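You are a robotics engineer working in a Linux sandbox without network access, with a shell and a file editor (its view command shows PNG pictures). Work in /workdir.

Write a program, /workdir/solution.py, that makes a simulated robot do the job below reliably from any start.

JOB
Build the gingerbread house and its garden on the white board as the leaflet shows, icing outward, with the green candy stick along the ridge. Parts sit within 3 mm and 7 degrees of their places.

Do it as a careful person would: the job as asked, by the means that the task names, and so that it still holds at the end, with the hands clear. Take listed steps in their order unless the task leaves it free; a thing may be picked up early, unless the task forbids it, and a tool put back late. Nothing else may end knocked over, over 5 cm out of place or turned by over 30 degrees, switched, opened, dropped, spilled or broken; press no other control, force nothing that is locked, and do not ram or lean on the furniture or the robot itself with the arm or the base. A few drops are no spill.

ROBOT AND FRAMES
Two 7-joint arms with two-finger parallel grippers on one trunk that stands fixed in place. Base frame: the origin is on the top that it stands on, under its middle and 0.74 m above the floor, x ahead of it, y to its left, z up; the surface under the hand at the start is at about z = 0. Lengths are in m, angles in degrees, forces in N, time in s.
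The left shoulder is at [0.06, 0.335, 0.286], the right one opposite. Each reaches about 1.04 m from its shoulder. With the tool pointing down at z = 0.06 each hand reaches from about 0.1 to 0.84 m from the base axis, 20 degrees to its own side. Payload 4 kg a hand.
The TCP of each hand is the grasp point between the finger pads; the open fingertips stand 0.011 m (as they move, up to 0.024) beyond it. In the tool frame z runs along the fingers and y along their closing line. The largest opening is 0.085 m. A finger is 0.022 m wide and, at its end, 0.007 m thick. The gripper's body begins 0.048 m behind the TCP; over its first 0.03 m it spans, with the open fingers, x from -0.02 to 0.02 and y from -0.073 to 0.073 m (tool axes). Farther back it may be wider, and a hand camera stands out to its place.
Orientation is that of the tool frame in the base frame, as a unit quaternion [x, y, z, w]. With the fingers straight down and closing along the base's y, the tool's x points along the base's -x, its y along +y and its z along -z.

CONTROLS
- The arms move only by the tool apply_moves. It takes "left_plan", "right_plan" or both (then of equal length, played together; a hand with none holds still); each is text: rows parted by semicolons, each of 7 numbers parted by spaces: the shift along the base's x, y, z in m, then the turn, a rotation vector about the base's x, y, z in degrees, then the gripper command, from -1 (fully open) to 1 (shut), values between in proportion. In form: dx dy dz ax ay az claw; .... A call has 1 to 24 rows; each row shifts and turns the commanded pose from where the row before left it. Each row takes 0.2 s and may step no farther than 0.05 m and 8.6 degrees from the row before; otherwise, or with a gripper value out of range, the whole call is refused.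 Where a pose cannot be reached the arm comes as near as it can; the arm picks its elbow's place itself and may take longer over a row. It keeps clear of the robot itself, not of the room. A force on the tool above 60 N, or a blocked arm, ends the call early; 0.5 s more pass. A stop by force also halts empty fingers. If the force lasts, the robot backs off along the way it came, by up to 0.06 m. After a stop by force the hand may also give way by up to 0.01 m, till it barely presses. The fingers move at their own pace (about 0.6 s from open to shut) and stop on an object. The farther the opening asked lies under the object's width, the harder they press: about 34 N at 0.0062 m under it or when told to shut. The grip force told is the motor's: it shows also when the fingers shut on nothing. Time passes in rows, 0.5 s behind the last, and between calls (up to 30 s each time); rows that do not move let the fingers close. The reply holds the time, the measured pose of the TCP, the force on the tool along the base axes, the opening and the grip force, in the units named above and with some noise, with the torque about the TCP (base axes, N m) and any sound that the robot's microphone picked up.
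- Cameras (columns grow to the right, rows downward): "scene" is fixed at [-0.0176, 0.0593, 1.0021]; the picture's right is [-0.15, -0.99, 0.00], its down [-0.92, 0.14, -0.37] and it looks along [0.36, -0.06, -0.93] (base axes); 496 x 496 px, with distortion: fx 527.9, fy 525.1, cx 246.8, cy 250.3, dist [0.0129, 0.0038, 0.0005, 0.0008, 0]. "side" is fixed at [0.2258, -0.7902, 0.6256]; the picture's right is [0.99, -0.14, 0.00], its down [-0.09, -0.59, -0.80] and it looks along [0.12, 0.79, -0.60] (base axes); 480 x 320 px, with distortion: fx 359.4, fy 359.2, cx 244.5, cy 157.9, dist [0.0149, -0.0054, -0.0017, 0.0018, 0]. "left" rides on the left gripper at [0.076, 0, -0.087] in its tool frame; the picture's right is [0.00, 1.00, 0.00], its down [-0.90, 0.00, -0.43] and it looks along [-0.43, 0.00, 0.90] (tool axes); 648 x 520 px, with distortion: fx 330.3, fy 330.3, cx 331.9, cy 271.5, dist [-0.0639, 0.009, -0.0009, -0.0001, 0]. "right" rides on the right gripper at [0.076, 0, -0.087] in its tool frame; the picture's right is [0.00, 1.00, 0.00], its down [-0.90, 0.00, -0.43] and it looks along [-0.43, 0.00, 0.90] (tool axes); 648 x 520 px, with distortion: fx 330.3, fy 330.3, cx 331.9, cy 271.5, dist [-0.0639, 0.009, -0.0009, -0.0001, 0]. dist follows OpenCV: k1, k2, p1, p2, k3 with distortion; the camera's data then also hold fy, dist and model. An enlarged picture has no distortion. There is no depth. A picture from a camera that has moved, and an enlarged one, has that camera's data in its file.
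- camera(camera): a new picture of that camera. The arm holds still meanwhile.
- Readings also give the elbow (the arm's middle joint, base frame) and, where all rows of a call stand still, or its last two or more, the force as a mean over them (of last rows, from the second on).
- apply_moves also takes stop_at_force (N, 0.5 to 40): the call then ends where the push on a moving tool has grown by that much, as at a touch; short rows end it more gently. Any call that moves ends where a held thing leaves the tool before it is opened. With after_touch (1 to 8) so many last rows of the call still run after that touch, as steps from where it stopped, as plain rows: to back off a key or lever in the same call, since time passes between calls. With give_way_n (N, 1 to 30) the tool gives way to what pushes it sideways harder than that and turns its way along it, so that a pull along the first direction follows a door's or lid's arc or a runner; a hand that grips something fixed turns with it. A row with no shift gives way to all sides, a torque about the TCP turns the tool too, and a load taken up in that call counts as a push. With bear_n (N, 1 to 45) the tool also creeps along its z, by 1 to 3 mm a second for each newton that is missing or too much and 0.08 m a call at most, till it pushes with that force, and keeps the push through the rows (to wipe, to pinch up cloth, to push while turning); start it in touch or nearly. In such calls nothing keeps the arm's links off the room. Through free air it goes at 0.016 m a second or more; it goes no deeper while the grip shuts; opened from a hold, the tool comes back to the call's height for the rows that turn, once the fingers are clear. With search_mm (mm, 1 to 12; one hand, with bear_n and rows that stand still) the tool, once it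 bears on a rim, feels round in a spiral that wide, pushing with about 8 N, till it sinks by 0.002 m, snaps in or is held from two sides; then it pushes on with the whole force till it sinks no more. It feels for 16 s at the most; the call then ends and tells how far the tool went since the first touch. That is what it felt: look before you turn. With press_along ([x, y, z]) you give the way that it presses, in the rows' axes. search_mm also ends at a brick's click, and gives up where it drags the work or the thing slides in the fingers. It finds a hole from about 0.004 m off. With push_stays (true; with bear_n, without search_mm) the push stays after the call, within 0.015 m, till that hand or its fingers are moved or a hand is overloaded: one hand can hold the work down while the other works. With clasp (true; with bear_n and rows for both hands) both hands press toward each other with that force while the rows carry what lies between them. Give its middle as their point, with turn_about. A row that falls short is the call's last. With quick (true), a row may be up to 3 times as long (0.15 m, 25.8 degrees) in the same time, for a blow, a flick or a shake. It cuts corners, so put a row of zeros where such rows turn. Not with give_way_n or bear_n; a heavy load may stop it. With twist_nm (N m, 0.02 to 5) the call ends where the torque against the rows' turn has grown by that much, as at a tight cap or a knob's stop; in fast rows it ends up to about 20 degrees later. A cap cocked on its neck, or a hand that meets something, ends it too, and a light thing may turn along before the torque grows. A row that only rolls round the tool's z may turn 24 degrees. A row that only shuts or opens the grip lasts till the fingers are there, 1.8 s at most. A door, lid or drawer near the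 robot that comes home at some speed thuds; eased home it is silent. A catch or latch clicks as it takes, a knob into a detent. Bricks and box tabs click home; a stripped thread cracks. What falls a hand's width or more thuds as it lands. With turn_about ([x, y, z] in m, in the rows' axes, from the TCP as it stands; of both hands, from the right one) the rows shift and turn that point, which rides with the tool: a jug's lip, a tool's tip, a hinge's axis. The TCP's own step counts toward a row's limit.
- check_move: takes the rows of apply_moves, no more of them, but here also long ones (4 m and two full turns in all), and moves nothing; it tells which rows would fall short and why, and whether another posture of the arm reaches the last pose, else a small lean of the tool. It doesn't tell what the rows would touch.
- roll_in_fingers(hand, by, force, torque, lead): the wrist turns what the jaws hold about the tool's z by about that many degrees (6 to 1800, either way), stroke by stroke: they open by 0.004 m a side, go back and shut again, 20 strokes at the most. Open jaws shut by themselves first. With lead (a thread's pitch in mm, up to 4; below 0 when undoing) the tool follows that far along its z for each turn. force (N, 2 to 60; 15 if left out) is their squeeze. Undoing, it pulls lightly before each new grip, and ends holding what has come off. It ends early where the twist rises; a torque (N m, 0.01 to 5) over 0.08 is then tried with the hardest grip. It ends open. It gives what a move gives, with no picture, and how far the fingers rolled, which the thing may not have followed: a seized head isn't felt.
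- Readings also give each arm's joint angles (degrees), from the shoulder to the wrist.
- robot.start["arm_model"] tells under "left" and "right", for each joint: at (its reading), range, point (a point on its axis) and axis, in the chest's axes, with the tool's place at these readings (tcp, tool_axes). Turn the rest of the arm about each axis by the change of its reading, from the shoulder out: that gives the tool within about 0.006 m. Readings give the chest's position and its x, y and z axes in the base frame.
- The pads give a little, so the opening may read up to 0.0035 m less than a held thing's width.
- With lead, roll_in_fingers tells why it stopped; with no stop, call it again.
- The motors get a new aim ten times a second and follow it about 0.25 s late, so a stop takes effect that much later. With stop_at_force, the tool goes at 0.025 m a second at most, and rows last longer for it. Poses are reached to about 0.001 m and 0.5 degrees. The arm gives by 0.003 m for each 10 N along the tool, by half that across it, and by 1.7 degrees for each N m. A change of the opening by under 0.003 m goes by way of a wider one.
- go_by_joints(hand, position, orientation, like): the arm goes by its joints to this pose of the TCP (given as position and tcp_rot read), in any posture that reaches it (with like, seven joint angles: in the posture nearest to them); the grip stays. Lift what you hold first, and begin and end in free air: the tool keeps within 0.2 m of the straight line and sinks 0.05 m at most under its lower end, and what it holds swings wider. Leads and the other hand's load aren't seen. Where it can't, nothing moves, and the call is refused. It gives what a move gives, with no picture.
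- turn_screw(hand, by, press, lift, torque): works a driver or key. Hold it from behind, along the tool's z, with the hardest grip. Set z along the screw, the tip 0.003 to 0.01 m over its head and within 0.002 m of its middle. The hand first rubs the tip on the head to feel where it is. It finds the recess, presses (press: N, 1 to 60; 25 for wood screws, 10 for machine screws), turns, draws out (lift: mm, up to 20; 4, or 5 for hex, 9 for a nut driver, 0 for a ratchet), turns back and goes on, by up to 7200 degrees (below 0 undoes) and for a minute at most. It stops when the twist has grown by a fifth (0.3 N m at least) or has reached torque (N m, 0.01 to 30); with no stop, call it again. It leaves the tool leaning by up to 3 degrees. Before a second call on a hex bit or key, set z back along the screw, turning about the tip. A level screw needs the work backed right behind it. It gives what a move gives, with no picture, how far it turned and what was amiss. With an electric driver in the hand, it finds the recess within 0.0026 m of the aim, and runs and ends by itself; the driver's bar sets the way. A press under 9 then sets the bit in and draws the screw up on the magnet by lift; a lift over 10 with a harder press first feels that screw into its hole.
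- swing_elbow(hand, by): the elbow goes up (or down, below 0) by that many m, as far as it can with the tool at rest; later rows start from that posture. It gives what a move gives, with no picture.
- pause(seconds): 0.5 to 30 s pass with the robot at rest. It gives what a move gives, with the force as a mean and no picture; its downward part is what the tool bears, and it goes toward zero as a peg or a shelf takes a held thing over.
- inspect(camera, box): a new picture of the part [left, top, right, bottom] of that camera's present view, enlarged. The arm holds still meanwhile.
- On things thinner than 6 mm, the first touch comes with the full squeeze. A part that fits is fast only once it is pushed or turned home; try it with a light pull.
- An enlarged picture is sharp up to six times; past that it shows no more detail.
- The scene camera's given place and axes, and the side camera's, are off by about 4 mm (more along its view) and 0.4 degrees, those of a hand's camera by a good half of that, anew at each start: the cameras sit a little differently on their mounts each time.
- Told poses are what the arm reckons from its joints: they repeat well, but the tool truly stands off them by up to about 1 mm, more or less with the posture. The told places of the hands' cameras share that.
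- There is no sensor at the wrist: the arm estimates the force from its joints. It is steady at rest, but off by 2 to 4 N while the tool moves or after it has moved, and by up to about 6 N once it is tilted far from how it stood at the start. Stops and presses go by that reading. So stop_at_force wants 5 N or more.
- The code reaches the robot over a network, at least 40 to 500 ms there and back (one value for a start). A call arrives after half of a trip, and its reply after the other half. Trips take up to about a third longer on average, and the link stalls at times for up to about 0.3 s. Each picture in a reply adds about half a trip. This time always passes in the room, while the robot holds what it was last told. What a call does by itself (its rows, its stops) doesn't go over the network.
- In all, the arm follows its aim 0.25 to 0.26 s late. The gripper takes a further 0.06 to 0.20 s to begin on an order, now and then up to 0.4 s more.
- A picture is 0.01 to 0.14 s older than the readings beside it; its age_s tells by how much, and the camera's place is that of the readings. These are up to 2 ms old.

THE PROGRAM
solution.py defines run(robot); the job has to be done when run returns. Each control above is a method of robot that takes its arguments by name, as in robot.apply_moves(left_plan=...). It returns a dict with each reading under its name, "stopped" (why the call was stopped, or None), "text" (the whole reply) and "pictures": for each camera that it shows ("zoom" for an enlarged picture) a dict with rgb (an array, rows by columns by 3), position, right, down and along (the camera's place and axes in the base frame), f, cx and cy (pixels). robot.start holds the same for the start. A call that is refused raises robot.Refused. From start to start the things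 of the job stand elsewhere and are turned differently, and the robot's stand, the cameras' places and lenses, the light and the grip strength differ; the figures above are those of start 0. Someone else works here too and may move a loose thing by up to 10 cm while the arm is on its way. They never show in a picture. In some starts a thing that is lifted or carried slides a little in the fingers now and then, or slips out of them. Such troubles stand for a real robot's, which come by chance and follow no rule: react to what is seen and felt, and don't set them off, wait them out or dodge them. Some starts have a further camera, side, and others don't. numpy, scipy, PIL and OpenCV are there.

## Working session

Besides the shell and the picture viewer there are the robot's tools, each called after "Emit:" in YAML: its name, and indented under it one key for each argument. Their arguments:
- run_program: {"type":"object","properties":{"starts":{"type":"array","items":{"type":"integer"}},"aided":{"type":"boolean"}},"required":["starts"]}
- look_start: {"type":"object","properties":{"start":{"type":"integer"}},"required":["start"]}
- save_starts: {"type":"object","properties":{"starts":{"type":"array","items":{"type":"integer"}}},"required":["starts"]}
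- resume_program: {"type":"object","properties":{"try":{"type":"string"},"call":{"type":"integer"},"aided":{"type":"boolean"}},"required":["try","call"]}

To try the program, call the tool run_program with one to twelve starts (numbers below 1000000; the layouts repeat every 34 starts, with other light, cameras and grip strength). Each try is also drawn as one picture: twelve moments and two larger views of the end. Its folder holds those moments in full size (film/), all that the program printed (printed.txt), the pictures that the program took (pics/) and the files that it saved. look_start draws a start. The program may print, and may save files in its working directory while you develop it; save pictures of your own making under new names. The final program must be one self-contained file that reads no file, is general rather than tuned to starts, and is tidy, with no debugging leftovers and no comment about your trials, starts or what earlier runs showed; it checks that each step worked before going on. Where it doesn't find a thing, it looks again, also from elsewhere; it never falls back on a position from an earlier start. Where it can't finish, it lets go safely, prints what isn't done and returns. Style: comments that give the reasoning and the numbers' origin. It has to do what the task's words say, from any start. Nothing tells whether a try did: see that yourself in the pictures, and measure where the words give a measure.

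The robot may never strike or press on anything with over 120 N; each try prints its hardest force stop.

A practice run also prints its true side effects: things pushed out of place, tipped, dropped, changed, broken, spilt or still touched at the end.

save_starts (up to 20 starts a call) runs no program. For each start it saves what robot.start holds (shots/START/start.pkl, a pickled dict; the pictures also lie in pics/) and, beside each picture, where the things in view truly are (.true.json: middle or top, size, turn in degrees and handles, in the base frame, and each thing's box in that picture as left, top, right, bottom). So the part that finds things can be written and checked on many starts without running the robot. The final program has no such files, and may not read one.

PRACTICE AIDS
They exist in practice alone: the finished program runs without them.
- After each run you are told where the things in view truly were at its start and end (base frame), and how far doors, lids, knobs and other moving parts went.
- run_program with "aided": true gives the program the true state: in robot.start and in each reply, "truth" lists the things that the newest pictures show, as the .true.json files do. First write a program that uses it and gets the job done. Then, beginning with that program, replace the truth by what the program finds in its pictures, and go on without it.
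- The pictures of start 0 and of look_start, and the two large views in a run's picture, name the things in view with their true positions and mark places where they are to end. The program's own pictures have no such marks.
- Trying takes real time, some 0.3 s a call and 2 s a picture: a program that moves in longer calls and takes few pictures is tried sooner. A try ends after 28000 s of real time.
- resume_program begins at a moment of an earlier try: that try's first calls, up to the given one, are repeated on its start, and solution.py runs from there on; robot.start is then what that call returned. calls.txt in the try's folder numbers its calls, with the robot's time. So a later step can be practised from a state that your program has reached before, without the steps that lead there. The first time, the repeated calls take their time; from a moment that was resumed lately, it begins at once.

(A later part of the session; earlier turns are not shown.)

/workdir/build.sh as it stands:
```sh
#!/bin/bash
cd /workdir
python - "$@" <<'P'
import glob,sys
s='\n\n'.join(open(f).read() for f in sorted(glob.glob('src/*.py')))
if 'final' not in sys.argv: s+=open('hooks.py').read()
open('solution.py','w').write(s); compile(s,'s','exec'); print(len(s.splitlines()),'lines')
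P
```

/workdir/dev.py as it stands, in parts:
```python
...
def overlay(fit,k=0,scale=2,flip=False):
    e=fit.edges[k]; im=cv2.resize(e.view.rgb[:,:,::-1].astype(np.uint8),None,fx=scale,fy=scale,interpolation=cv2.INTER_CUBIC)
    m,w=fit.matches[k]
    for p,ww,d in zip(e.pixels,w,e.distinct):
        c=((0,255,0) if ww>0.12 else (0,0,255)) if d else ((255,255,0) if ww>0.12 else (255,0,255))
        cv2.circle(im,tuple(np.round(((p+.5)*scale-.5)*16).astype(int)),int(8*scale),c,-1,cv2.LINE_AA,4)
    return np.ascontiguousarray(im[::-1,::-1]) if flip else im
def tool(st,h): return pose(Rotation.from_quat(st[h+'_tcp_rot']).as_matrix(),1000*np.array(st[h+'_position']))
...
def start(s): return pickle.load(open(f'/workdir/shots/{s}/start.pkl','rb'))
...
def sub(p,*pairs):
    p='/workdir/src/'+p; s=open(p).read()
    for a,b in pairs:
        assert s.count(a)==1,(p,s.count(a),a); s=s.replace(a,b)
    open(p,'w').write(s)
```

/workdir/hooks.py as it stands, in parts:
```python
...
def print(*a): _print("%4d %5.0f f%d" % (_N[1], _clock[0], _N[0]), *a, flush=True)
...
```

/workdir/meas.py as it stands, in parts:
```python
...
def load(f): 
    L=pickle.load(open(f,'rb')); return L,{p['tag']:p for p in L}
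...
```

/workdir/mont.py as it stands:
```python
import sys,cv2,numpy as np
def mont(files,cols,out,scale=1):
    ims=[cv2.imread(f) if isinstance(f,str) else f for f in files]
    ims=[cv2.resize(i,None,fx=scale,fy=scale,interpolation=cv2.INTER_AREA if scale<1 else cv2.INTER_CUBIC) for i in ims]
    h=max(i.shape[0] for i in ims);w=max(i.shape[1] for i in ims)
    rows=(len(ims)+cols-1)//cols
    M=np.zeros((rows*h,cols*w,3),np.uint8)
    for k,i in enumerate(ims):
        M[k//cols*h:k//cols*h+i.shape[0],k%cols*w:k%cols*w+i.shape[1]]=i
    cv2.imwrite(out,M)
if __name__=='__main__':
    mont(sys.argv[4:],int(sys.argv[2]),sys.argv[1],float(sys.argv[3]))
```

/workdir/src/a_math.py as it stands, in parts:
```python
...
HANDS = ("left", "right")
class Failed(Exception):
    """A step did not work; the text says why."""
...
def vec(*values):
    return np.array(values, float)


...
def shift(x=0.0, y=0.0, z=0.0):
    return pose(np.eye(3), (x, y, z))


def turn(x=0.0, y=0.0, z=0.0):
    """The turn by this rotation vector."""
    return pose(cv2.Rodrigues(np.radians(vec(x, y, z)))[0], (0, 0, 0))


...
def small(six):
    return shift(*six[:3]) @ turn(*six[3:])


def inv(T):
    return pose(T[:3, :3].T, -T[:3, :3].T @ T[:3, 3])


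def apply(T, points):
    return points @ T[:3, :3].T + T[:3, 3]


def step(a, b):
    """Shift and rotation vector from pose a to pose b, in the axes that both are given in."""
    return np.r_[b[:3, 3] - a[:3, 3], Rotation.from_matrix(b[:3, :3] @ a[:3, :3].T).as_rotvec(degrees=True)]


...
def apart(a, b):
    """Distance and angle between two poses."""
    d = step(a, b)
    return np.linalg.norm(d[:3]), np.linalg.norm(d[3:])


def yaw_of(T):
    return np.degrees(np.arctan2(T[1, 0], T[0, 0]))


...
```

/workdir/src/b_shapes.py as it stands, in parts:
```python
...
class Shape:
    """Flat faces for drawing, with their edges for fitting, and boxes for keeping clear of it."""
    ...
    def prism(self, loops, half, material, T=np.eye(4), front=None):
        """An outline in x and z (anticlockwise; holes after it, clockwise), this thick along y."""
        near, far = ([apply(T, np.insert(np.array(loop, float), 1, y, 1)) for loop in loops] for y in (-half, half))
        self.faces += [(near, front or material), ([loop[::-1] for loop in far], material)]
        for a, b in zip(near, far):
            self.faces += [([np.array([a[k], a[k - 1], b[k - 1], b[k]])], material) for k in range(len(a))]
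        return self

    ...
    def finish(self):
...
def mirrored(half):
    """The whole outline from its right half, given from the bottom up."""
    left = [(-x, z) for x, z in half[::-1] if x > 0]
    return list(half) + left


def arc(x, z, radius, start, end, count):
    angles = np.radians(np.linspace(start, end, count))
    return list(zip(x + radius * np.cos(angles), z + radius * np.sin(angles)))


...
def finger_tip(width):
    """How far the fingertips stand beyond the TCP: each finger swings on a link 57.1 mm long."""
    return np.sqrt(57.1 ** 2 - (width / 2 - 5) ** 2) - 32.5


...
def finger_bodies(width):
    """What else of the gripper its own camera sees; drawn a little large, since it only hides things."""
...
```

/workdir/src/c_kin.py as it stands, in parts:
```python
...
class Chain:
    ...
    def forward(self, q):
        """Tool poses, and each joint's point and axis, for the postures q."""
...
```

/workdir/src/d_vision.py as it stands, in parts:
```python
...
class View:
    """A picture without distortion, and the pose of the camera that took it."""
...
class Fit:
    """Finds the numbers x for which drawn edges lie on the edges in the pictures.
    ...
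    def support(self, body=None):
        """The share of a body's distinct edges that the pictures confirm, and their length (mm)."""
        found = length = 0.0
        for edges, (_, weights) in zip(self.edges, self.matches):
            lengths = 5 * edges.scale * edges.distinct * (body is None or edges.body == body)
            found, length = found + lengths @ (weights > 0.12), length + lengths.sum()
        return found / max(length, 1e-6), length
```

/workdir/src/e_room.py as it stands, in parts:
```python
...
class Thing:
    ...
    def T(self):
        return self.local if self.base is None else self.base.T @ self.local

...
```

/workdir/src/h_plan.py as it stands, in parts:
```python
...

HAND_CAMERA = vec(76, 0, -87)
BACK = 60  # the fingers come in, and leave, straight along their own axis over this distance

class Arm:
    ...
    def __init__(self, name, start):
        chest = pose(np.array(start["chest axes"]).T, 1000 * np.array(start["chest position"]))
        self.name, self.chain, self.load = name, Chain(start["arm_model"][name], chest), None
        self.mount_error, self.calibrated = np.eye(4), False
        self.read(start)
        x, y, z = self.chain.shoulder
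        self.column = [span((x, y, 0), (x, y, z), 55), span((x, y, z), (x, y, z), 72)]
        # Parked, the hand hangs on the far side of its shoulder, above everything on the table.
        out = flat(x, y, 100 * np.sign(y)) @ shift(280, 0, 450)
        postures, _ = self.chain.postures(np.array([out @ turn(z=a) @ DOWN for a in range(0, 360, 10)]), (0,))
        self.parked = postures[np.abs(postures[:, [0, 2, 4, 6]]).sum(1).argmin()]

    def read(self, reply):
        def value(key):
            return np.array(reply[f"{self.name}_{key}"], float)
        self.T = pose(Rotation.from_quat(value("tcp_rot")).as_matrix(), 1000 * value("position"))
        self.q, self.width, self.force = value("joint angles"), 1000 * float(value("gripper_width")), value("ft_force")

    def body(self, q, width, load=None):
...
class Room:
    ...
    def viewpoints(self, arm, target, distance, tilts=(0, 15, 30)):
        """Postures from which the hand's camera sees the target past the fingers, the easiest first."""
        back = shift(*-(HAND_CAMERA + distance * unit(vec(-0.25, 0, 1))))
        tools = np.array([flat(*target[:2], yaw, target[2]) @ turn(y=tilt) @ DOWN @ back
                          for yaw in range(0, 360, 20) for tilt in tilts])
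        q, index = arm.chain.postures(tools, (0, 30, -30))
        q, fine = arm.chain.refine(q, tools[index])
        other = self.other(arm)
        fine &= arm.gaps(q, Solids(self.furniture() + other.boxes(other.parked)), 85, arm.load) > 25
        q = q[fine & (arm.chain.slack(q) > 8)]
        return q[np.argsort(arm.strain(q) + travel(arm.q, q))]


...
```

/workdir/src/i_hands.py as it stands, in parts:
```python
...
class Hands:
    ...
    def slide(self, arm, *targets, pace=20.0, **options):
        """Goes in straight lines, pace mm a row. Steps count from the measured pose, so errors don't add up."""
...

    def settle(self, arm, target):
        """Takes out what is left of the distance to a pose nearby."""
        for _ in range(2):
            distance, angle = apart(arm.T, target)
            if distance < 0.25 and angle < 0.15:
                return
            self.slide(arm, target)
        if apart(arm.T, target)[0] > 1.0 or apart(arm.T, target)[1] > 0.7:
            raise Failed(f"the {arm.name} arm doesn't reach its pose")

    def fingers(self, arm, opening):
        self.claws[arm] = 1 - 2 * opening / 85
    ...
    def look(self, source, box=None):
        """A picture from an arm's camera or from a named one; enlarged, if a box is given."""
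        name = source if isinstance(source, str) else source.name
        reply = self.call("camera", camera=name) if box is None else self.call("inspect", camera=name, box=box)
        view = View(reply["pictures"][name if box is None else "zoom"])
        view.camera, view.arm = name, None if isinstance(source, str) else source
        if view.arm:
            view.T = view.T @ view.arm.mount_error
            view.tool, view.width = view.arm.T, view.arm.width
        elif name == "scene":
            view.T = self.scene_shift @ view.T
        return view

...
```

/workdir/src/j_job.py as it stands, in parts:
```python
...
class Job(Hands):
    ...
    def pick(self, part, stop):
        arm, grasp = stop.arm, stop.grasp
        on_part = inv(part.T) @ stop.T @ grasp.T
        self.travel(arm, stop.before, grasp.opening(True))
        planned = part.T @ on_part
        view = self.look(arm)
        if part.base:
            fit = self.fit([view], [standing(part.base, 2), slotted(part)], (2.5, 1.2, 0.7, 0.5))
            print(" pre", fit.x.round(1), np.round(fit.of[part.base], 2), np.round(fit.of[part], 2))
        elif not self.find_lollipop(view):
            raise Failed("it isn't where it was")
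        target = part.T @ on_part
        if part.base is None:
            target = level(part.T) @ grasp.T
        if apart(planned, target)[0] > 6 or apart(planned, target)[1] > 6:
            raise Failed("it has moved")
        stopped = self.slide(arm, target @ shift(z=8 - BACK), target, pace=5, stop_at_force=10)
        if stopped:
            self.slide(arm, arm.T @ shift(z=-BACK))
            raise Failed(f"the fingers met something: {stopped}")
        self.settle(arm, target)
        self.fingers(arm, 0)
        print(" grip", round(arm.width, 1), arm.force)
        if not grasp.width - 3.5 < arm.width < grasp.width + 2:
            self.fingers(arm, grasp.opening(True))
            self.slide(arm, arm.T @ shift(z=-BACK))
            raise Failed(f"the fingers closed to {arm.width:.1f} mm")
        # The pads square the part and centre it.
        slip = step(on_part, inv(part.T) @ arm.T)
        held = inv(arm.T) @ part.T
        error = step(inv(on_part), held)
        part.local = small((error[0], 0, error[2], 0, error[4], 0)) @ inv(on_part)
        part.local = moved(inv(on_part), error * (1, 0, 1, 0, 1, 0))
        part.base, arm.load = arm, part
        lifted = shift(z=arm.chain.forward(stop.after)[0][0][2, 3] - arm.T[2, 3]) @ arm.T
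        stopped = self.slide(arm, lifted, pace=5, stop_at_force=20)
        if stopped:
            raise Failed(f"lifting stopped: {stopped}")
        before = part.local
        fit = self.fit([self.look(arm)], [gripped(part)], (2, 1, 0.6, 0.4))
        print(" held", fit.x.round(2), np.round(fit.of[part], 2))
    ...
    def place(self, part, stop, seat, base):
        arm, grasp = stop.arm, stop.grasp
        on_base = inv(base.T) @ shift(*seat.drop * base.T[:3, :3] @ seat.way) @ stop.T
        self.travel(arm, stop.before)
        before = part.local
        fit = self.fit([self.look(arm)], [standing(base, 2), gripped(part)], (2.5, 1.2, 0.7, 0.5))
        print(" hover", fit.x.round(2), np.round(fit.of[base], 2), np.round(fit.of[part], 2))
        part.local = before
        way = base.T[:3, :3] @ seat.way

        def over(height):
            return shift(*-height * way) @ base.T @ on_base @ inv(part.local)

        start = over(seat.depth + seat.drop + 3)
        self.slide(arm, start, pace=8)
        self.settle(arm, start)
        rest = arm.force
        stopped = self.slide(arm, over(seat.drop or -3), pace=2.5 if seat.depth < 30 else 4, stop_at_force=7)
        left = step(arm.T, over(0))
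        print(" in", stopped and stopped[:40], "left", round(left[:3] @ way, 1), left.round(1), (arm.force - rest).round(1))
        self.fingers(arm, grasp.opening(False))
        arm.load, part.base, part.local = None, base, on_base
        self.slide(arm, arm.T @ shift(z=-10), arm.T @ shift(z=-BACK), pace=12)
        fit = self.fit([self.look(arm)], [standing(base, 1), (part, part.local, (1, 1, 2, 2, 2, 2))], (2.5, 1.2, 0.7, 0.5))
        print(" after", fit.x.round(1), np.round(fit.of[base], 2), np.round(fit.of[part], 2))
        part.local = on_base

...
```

View /workdir/v/a.png

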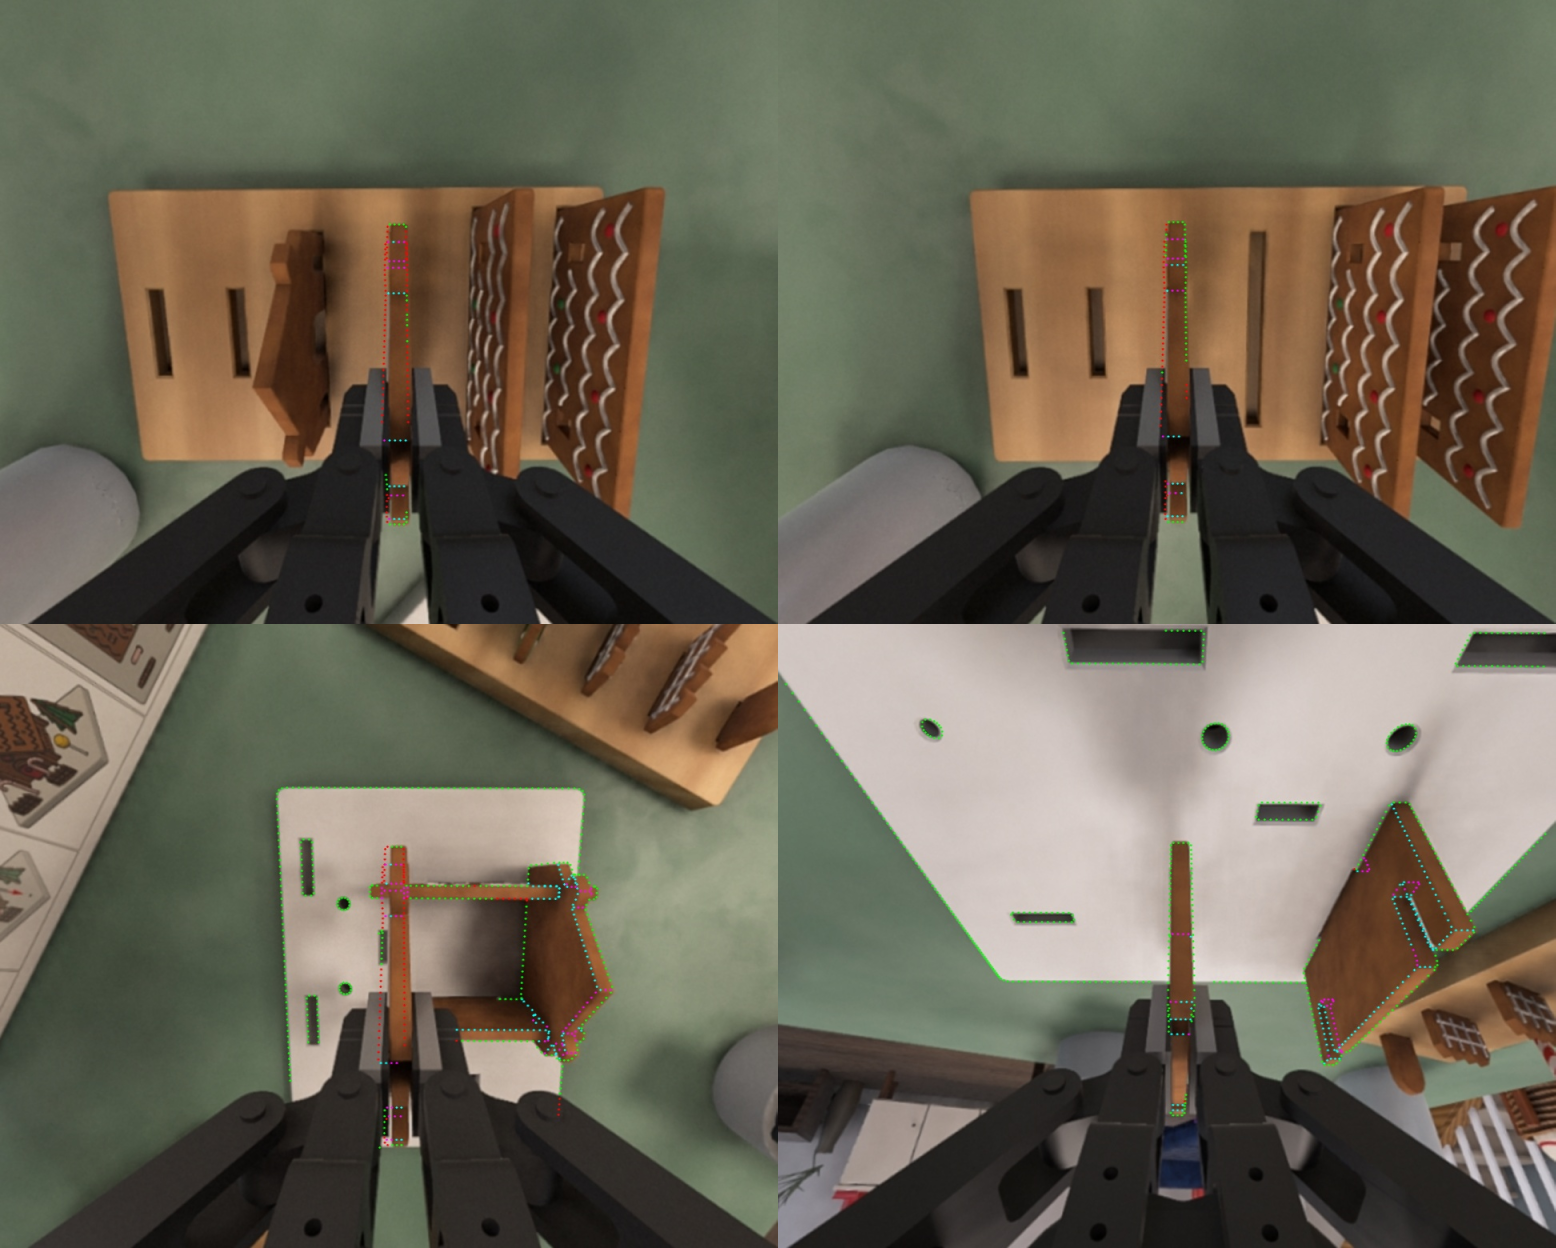

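```bash
cd /workdir && cat >> dev.py <<'E'
import types as _types
_m=_types.ModuleType('sol'); sys.modules['sol']=_m
for _c in (Room,Arm,Thing,Shape,View,Chain): setattr(_m,_c.__name__,_c)
def load_fit(run,n):
    room,views,loose,widths,k=pickle.load(open(glob.glob(f'/workdir/runs/{run:03d}_*/fits/{n:03d}.pkl')[0],'rb'))
    for v in views: v.rgb=v.rgb.astype(np.float32)
    H=Job.__new__(Job); H.room=room
    return H,views,loose,widths,k
E
python - <<'E'
from dev import *
H,views,loose,widths,k=load_fit(9,5)
print([v.width for v in views])
fit=H.fit(views,loose,widths,**k)
print(fit.x, np.sqrt(np.diag(np.linalg.inv(fit.information))))
o=[overlay(fit,j,3) for j in range(2)]
cv2.imwrite('v/a.png',np.vstack([np.hstack([i[850:1350,450:800],i[850:1350,1200:1550]]) for i in o[:1]]+[cv2.resize(np.hstack(o),(700,280),interpolation=cv2.INTER_AREA)]))
E
```

```text
[85.3, 85.3]
[-7.18 -8.31  0.    0.22  0.02 -0.36  2.81  9.17  1.43  0.1  -0.1  -0.41  2.06 -0.25  3.75  0.37 -0.36  0.23] [0.14 0.13 0.15 0.07 0.05 0.03 0.12 0.15 0.13 0.06 0.05 0.03 0.09 0.1  0.1  0.04 0.04 0.02]
```

View /workdir/v/a.png

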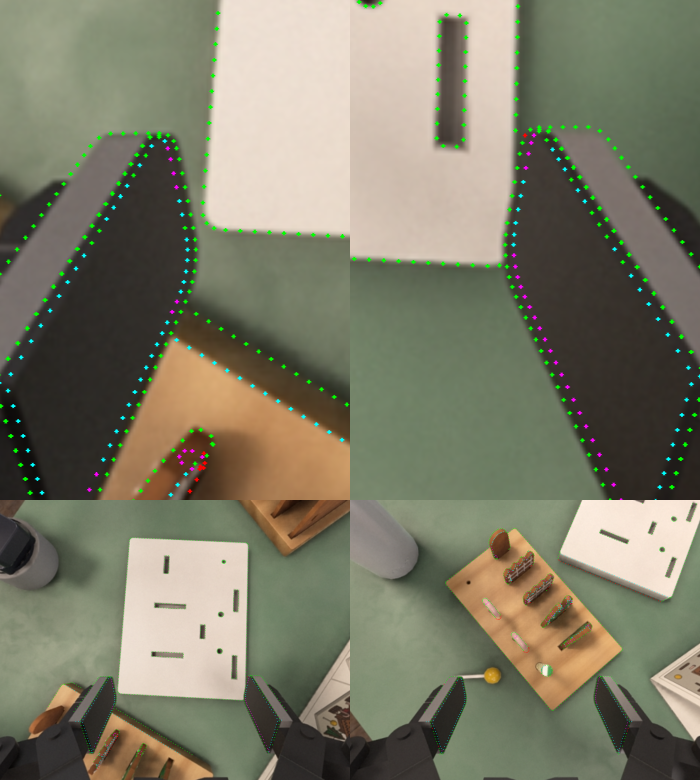

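```bash
cd /workdir && cat > t9.py <<'E'
from dev import *
run=int(sys.argv[1])
for n in map(int,sys.argv[2:]):
    H,views,loose,widths,k=load_fit(run,n)
    v=views[0]; room=H.room
    if not v.arm: continue
    everything=list(room.things.values())+room.parts
    out=[]
    for side in (1,-1):
        sh=Shape(); tip=finger_tip(v.width); outline=mirrored([(11, tip - 37.5)] + arc(6, tip - 5, 5, 0, 90, 4))
        sh.prism([outline], 0.5, "dark", shift(y=side * (v.width / 2 + 0.5))); sh.prism([outline], 2.8, "pad", shift(y=side * (v.width / 2 + 3.81))); sh.finish()
        seen=inv(v.T)
        def scene(x,k): return [(sh,seen@v.tool@shift(0,0,tip)@small(x)@shift(0,0,-tip)),(finger_bodies(v.width),seen@v.tool)]+[(t.shape,seen@t.T) for t in everything]
        f=Fit([v],scene,1,(1e-3,2,2,2,1e-3,1e-3),(2,1,.6,.4))
        out.append((f.x[[1,2,3]],round(f.support()[0],2)))
    print(n,v.arm.name,round(v.width,1),*out)
E
python t9.py 9 8 9 10 11 12 13 14 15 16 17 18 19 20 21 22
```

```text
8 left 18.0 (array([ 1.14, -0.83, -0.66]), np.float64(0.88)) (array([ 0.07, -0.87,  0.34]), np.float64(0.69))
9 left 6.5 (array([-0.41, -0.34,  0.48]), np.float64(0.82)) (array([ 1.1 , -0.85, -0.48]), np.float64(0.87))
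10 left 6.5 (array([-0.9 , -0.47,  0.65]), np.float64(0.89)) (array([ 0.23, -1.12, -0.08]), np.float64(0.96))
11 left 12.7 (array([ 0.41, -0.5 ,  0.04]), np.float64(0.97)) (array([-0.54, -0.76,  0.52]), np.float64(0.91))
12 left 18.0 (array([ 0.81, -1.  , -0.35]), np.float64(0.93)) (array([ 0.38, -1.42, -0.23]), np.float64(0.9))
13 left 6.0 (array([-0.62, -0.91,  0.69]), np.float64(0.93)) (array([ 1.05, -1.23, -0.76]), np.float64(0.88))
14 left 6.0 (array([-0.13,  0.53, -1.11]), np.float64(0.87)) (array([ 0.73,  0.72, -0.07]), np.float64(0.9))
15 left 12.7 (array([ 0.67, -0.19,  0.31]), np.float64(0.93)) (array([-0.29, -0.23,  0.61]), np.float64(0.77))
16 right 17.5 (array([ 1.75, -2.58, -0.26]), np.float64(0.96)) (array([ 1.21, -2.4 ,  0.28]), np.float64(0.92))
17 right 6.5 (array([ 2.05, -2.13, -1.17]), np.float64(0.93)) (array([ 2.44, -1.33, -0.85]), np.float64(0.91))
18 right 6.5 (array([-0.65, -1.27,  0.49]), np.float64(0.97)) (array([ 0.  , -0.95,  0.71]), np.float64(0.92))
19 right 12.7 (array([0.14, 0.16, 0.47]), np.float64(0.99)) (array([-0.41, -0.36,  0.4 ]), np.float64(0.94))
20 right 18.0 (array([ 1.74, -3.4 , -0.29]), np.float64(0.9)) (array([ 1.49, -3.15,  0.35]), np.float64(0.93))
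21 right 6.0 (array([ 2.25, -2.96, -0.99]), np.float64(0.96)) (array([ 2.06, -1.23, -0.99]), np.float64(0.84))
22 right 6.0 (array([ 3.2 ,  2.49, -0.85]), np.float64(0.98)) (array([ 2.28,  2.  , -0.39]), np.float64(0.9))
```

```bash
cd /workdir && python - <<'E'
from dev import *
for n in range(5,23):
    H,views,loose,widths,k=load_fit(9,n)
    for v in views:
        if v.arm: 
            M=inv(v.tool)@v.T@inv(v.arm.mount_error); print(n,v.arm.name,M[:3,3],Rotation.from_matrix(M[:3,:3]).as_euler('ZYX',degrees=True))
S=start(2)
for h in HANDS:
    M=inv(tool(S,h))@View(S['pictures'][h]).T; print(M[:3,3],Rotation.from_matrix(M[:3,:3]).as_euler('ZYX',degrees=True)); print({k:v for k,v in S['pictures'][h].items() if k!='rgb'})
E
sed -n 1,24p runs/009_start2/log.txt | cut -c1-200
```

```text
5 right [ 74.69  -1.41 -87.08] [ 90.21   0.14 -25.48]
5 right [ 75.31  -1.45 -86.8 ] [ 90.07  -0.03 -25.64]
6 left [ 75.39  -0.   -86.95] [ 90.05  -0.19 -25.42]
6 left [ 75.84  -0.1  -86.27] [ 90.06  -0.04 -25.39]
8 left [ 76.21   0.5  -87.08] [ 90.1    0.1  -25.48]
9 left [ 75.87   0.15 -86.12] [ 90.04   0.08 -25.55]
10 left [ 75.72  -0.56 -87.01] [ 89.93   0.02 -25.39]
11 left [ 75.83   0.01 -86.39] [ 89.98  -0.08 -25.46]
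12 left [ 75.62   0.35 -86.85] [ 90.08   0.09 -25.44]
13 left [ 75.82   0.26 -86.32] [ 90.06  -0.04 -25.57]
14 left [ 76.07   0.04 -87.07] [ 90.06   0.07 -25.4 ]
15 left [ 75.93   0.51 -85.91] [ 90.14  -0.08 -25.5 ]
16 right [ 73.79  -0.26 -86.84] [ 90.01   0.11 -25.48]
17 right [ 74.04  -0.1  -86.69] [ 90.04   0.13 -25.55]
18 right [ 74.76  -1.93 -86.35] [ 89.96   0.05 -25.65]
19 right [ 74.85  -1.46 -86.17] [ 89.99  -0.09 -25.57]
20 right [ 73.75   0.01 -87.16] [ 90.04   0.06 -25.58]
21 right [ 73.87   0.02 -86.83] [ 90.08   0.05 -25.59]
22 right [ 76.51   0.71 -86.13] [ 90.05   0.09 -25.43]
[ 75.5   0.  -86.8] [ 90.07  -0.05 -25.52]
{'position': array([0.33, 0.22, 0.42]), 'right': array([ 0.,  1., -0.]), 'down': array([ 0.9 , -0.  ,  0.43]), 'along': array([ 0.43, -0.  , -0.9 ]), 'f': 330.3, 'cx': 331.9, 'cy': 271.5, 'fy': 330.3, 'dist': array([-0.06,  0.01, -0.  , -0.  ,  0.  ]), 'model': 'radial', 'age_s': 0.03}
[ 76.6  -1.6 -86.4] [ 90.08  -0.04 -25.55]
{'position': array([ 0.36, -0.16,  0.41]), 'right': array([ 0.,  1., -0.]), 'down': array([ 0.9 , -0.  ,  0.43]), 'along': array([ 0.43, -0.  , -0.9 ]), 'f': 330.3, 'cx': 331.9, 'cy': 271.5, 'fy': 330.3, 'dist': array([-0.06,  0.01, -0.  , -0.  ,  0.  ]), 'model': 'radial', 'age_s': 0.041}
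1 apply_moves {'left_plan': '0.00000 0.00000 0.00904 0.00000 0.00000 0.00000 -1.00000;0.00000 0.00000 0.00904 0.00000 0.00000 0.00000 -1.00000;0.00000 0.00000 0.00904 0.00000 0.00000 0.00000 -1.00000;
 -> clock: 1.7
left_position: [0.4041, 0.2192, 0.3797]
left_tcp_rot: [0.0, 1.0, 0.0, 0.0]
left_ft_force: [1.3, 0.6, -0.5]
left_torque: [-0.25, 0.31, 0.17]
left_gripper_width: 0.0853
left_grasp_force: 0.2
left_joint angles: [-22.9, 10.9, -49.7, 85.0, 8.3, 87.9, 153.5]
left_elbow: [0.1261, 0.3661, 0.7002]
right_position: [0.4319, -0.1573, 0.3798]
right_tcp_rot: [0.0, 1.0, 0.0, 0.0]
right_ft_force: [-0.7, -1.5, -0.2]
right_torque: [0.22, -0.32, 0.04]
right_gripper_width: 0.0853
right_grasp_force: 0.1
right_joint angles: [-5.8, 17.8, -43.8, 76.9, 12.2, 90.0, 143.4]
right_elbow: [0.1829, -0.35, 0.6881]
left joints allow a turn about the tool's z of: [70.0, -330.0]
right joints allow a turn about the tool's z of: [330.0, -70.0]
chest position: [0.0001, -0.0, 0.2859]
chest axes: [[1.0, 0.0, 0.0], [0.0, 1.0, 0.0], [0.0, 0.0, 1.0]]
2 apply_moves {'left_plan': '0.00235 0.01136 0.00057 0.18557 0.05363 4.38543 -1.00000;0.00198 0.01148 0.00060 0.18260 0.04831 4.41791 -1.00000;0.00161 0.01167 0.00064 0.18112 0.04323 4.48139 -1.00000;
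 -> clock: 7.5
```

```bash
cd /workdir && python - <<'E'
from dev import *
nom=vec(75.5,0,-86.8)
for h in HANDS:
  for n in range(5,23):
    H,views,loose,widths,k=load_fit(9,n)
    for v in views:
        if v.arm and v.arm.name==h: 
            C=v.T@inv(v.arm.mount_error); F=v.arm.chain.forward(v.arm.q)[0][0]
            print(n,h,v.tool[:3,3].round(),round(yaw_of(v.tool)),'cam-tool',C[:3,3]-apply(v.tool,nom),'fk-tool',F[:3,3]-v.tool[:3,3])
for s in range(8):
    S=start(s); print(s,[(inv(tool(S,h))@View(S['pictures'][h]).T)[:3,3] for h in HANDS])
print(S['pictures']['left']['position'].tolist(),S['pictures']['left']['right'].tolist(),S['left_tcp_rot'])
E
```

```text
6 left [338. 139. 194.] -120 cam-tool [0.09 0.15 0.08] fk-tool [-25.06 323.78   0.26]
6 left [312. 463. 194.] -100 cam-tool [-0.   -0.57 -0.3 ] fk-tool [ 0.04 -0.12 -0.14]
8 left [213. 456. 124.] 66 cam-tool [ 0.74  0.43 -0.31] fk-tool [ 0.35 -0.06  0.39]
9 left [196. 417. 116.] 67 cam-tool [ 0.04 -0.26 -0.75] fk-tool [-0.14 -0.38  0.35]
10 left [286. -25. 103.] -154 cam-tool [-0.02 -0.64 -0.02] fk-tool [-0.45  0.09 -0.1 ]
11 left [248. -44. 123.] -153 cam-tool [ 0.05  0.03 -0.52] fk-tool [-0.09  0.34  0.25]
12 left [260. 447. 135.] 66 cam-tool [ 0.37 -0.02 -0.02] fk-tool [ 0.3  -0.38  0.15]
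13 left [247. 419. 118.] 66 cam-tool [ 0.25 -0.07 -0.57] fk-tool [0.48 0.2  0.12]
14 left [289.  67. 106.] 27 cam-tool [ 0.58  0.25 -0.05] fk-tool [ 0.12 -0.34  0.68]
15 left [315.  79. 134.] 28 cam-tool [ 0.18 -0.48 -0.99] fk-tool [-0.05  0.17 -0.1 ]
5 right [328. -39. 194.] 120 cam-tool [-0.8  -1.43 -0.16] fk-tool [  51.36 -241.86    2.84]
5 right [ 379. -281.  197.] 140 cam-tool [-0.81 -1.21 -0.1 ] fk-tool [0.36 0.34 0.24]
16 right [310. 333. 167.] 66 cam-tool [-0.92 -1.42 -0.39] fk-tool [ 0.05 -0.29 -0.08]
17 right [317. 346. 147.] 65 cam-tool [-0.67 -1.21 -0.48] fk-tool [-0.42 -0.04 -0.51]
18 right [239. -10. 192.] 117 cam-tool [-1.45 -1.41 -0.64] fk-tool [0.35 0.31 0.41]
19 right [245. -23. 176.] 117 cam-tool [-1.09 -1.08 -0.78] fk-tool [-0.59  0.43  0.08]
20 right [269. 351. 168.] 65 cam-tool [-0.73 -1.62 -0.11] fk-tool [-0.05 -0.08  0.44]
21 right [274. 365. 146.] 65 cam-tool [-0.64 -1.45 -0.39] fk-tool [ 0.84 -0.09  0.02]
22 right [315.  38. 191.] -63 cam-tool [-0.1  -1.34 -0.39] fk-tool [0.64 0.16 0.12]
0 [array([ 75.8 ,   0.15, -86.6 ]), array([ 75.  ,   1.25, -86.2 ])]
1 [array([ 75.9 ,   0.01, -86.5 ]), array([ 74.93,  -1.15, -86.75])]
2 [array([ 75.5,   0. , -86.8]), array([ 76.6,  -1.6, -86.4])]
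3 [array([ 75.73,   0.15, -86.75]), array([ 76.4,   1.2, -86.6])]
4 [array([ 75.9 ,   0.15, -86.8 ]), array([ 74.9,   0.7, -86.7])]
5 [array([ 75.53,   0.1 , -86.75]), array([ 74.63,  -0.65, -86.75])]
6 [array([ 75.7,   0.5, -86.6]), array([ 74.4,   0.6, -86.6])]
7 [array([ 75.8,   0.2, -86.7]), array([ 74.1,   0.3, -86.7])]
[0.3619, 0.1414, 0.4105] [-0.001, 1.0, -0.0003] [0.0, 1.0, 0.0, 0.0]
```

```bash
cd /workdir && python - <<'E'
from dev import *
sub('h_plan.py',
('''HAND_CAMERA = vec(76, 0, -87)
''','''HAND_CAMERA = shift(75.7, 0, -86.7) @ turn(z=90) @ turn(x=-25.5)  # its told place in the tool frame
'''),
('''        self.mount_error, self.calibrated = np.eye(4), False
''','''        self.mount_error, self.bias, self.pictures = np.eye(4), np.zeros(3), 0
'''),
('''1000 * value("position"))
        self.q, self.width, self.force = value("joint angles"), 1000 * float(value("gripper_width")), value("ft_force")
''','''1000 * value("position") + self.bias)
        self.q, self.width, self.force = value("joint angles"), 1000 * float(value("gripper_width")), value("ft_force")

    def follow(self, camera):
        """The told TCP and the told camera can disagree by 2 mm. All is measured by the camera, so that counts."""
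        tool, self.pictures = camera @ inv(HAND_CAMERA), self.pictures + 1
        self.bias += (tool - self.T)[:3, 3] / min(self.pictures, 4)
        self.T = tool
'''),
('HAND_CAMERA + distance','HAND_CAMERA[:3, 3] + distance'))
sub('i_hands.py',
('''            view.T = view.T @ view.arm.mount_error
''','''            view.arm.follow(view.T)
            view.T = view.T @ view.arm.mount_error
'''),
('''    def settle(self, arm, target):
        """Takes out what is left of the distance to a pose nearby."""
        for _ in range(2):
            distance, angle = apart(arm.T, target)
            if distance < 0.25 and angle < 0.15:
                return
            self.slide(arm, target)
        if apart(arm.T, target)[0] > 1.0 or apart(arm.T, target)[1] > 0.7:
            raise Failed(f"the {arm.name} arm doesn't reach its pose")

''',''))
sub('j_job.py',
('''        stopped = self.slide(arm, target @ shift(z=8 - BACK), target, pace=5, stop_at_force=10)
''','''        stopped = (self.slide(arm, target @ shift(z=8 - BACK), target @ shift(z=-6), pace=5, stop_at_force=10)
                   or self.slide(arm, target, pace=3, stop_at_force=10))
        print(" at", step(arm.T, target).round(1))
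'''),
('''        self.settle(arm, target)
''',''),
('''        slip = step(on_part, inv(part.T) @ arm.T)
''',''),
('''        part.local = small((error[0], 0, error[2], 0, error[4], 0)) @ inv(on_part)
''',''),
('''        start = over(seat.depth + seat.drop + 3)
        self.slide(arm, start, pace=8)
        self.settle(arm, start)
''','''        for height in (9, 5.5, 2):
            self.slide(arm, over(seat.depth + seat.drop + height), pace=3)
            print("  line", step(arm.T, over(seat.depth + seat.drop + height)).round(1))
'''),
('''(2.5, 1.2, 0.7, 0.5))
        print(" hover", fit.x.round(2), np.round(fit.of[base], 2), np.round(fit.of[part], 2))
        part.local = before
''','''(2.5, 1.2, 0.7, 0.5))
        print(" hover", fit.x.round(1), np.round(fit.of[base], 2), np.round(fit.of[part], 2))
        part.local = before
'''))
print(HAND_CAMERA if 0 else shift(75.7, 0, -86.7) @ turn(z=90) @ turn(x=-25.5))
E
./build.sh
```

```text
[[  0.    -0.9   -0.43  75.7 ]
 [  1.     0.     0.     0.  ]
 [  0.    -0.43   0.9  -86.7 ]
 [  0.     0.     0.     1.  ]]
1542 lines
```

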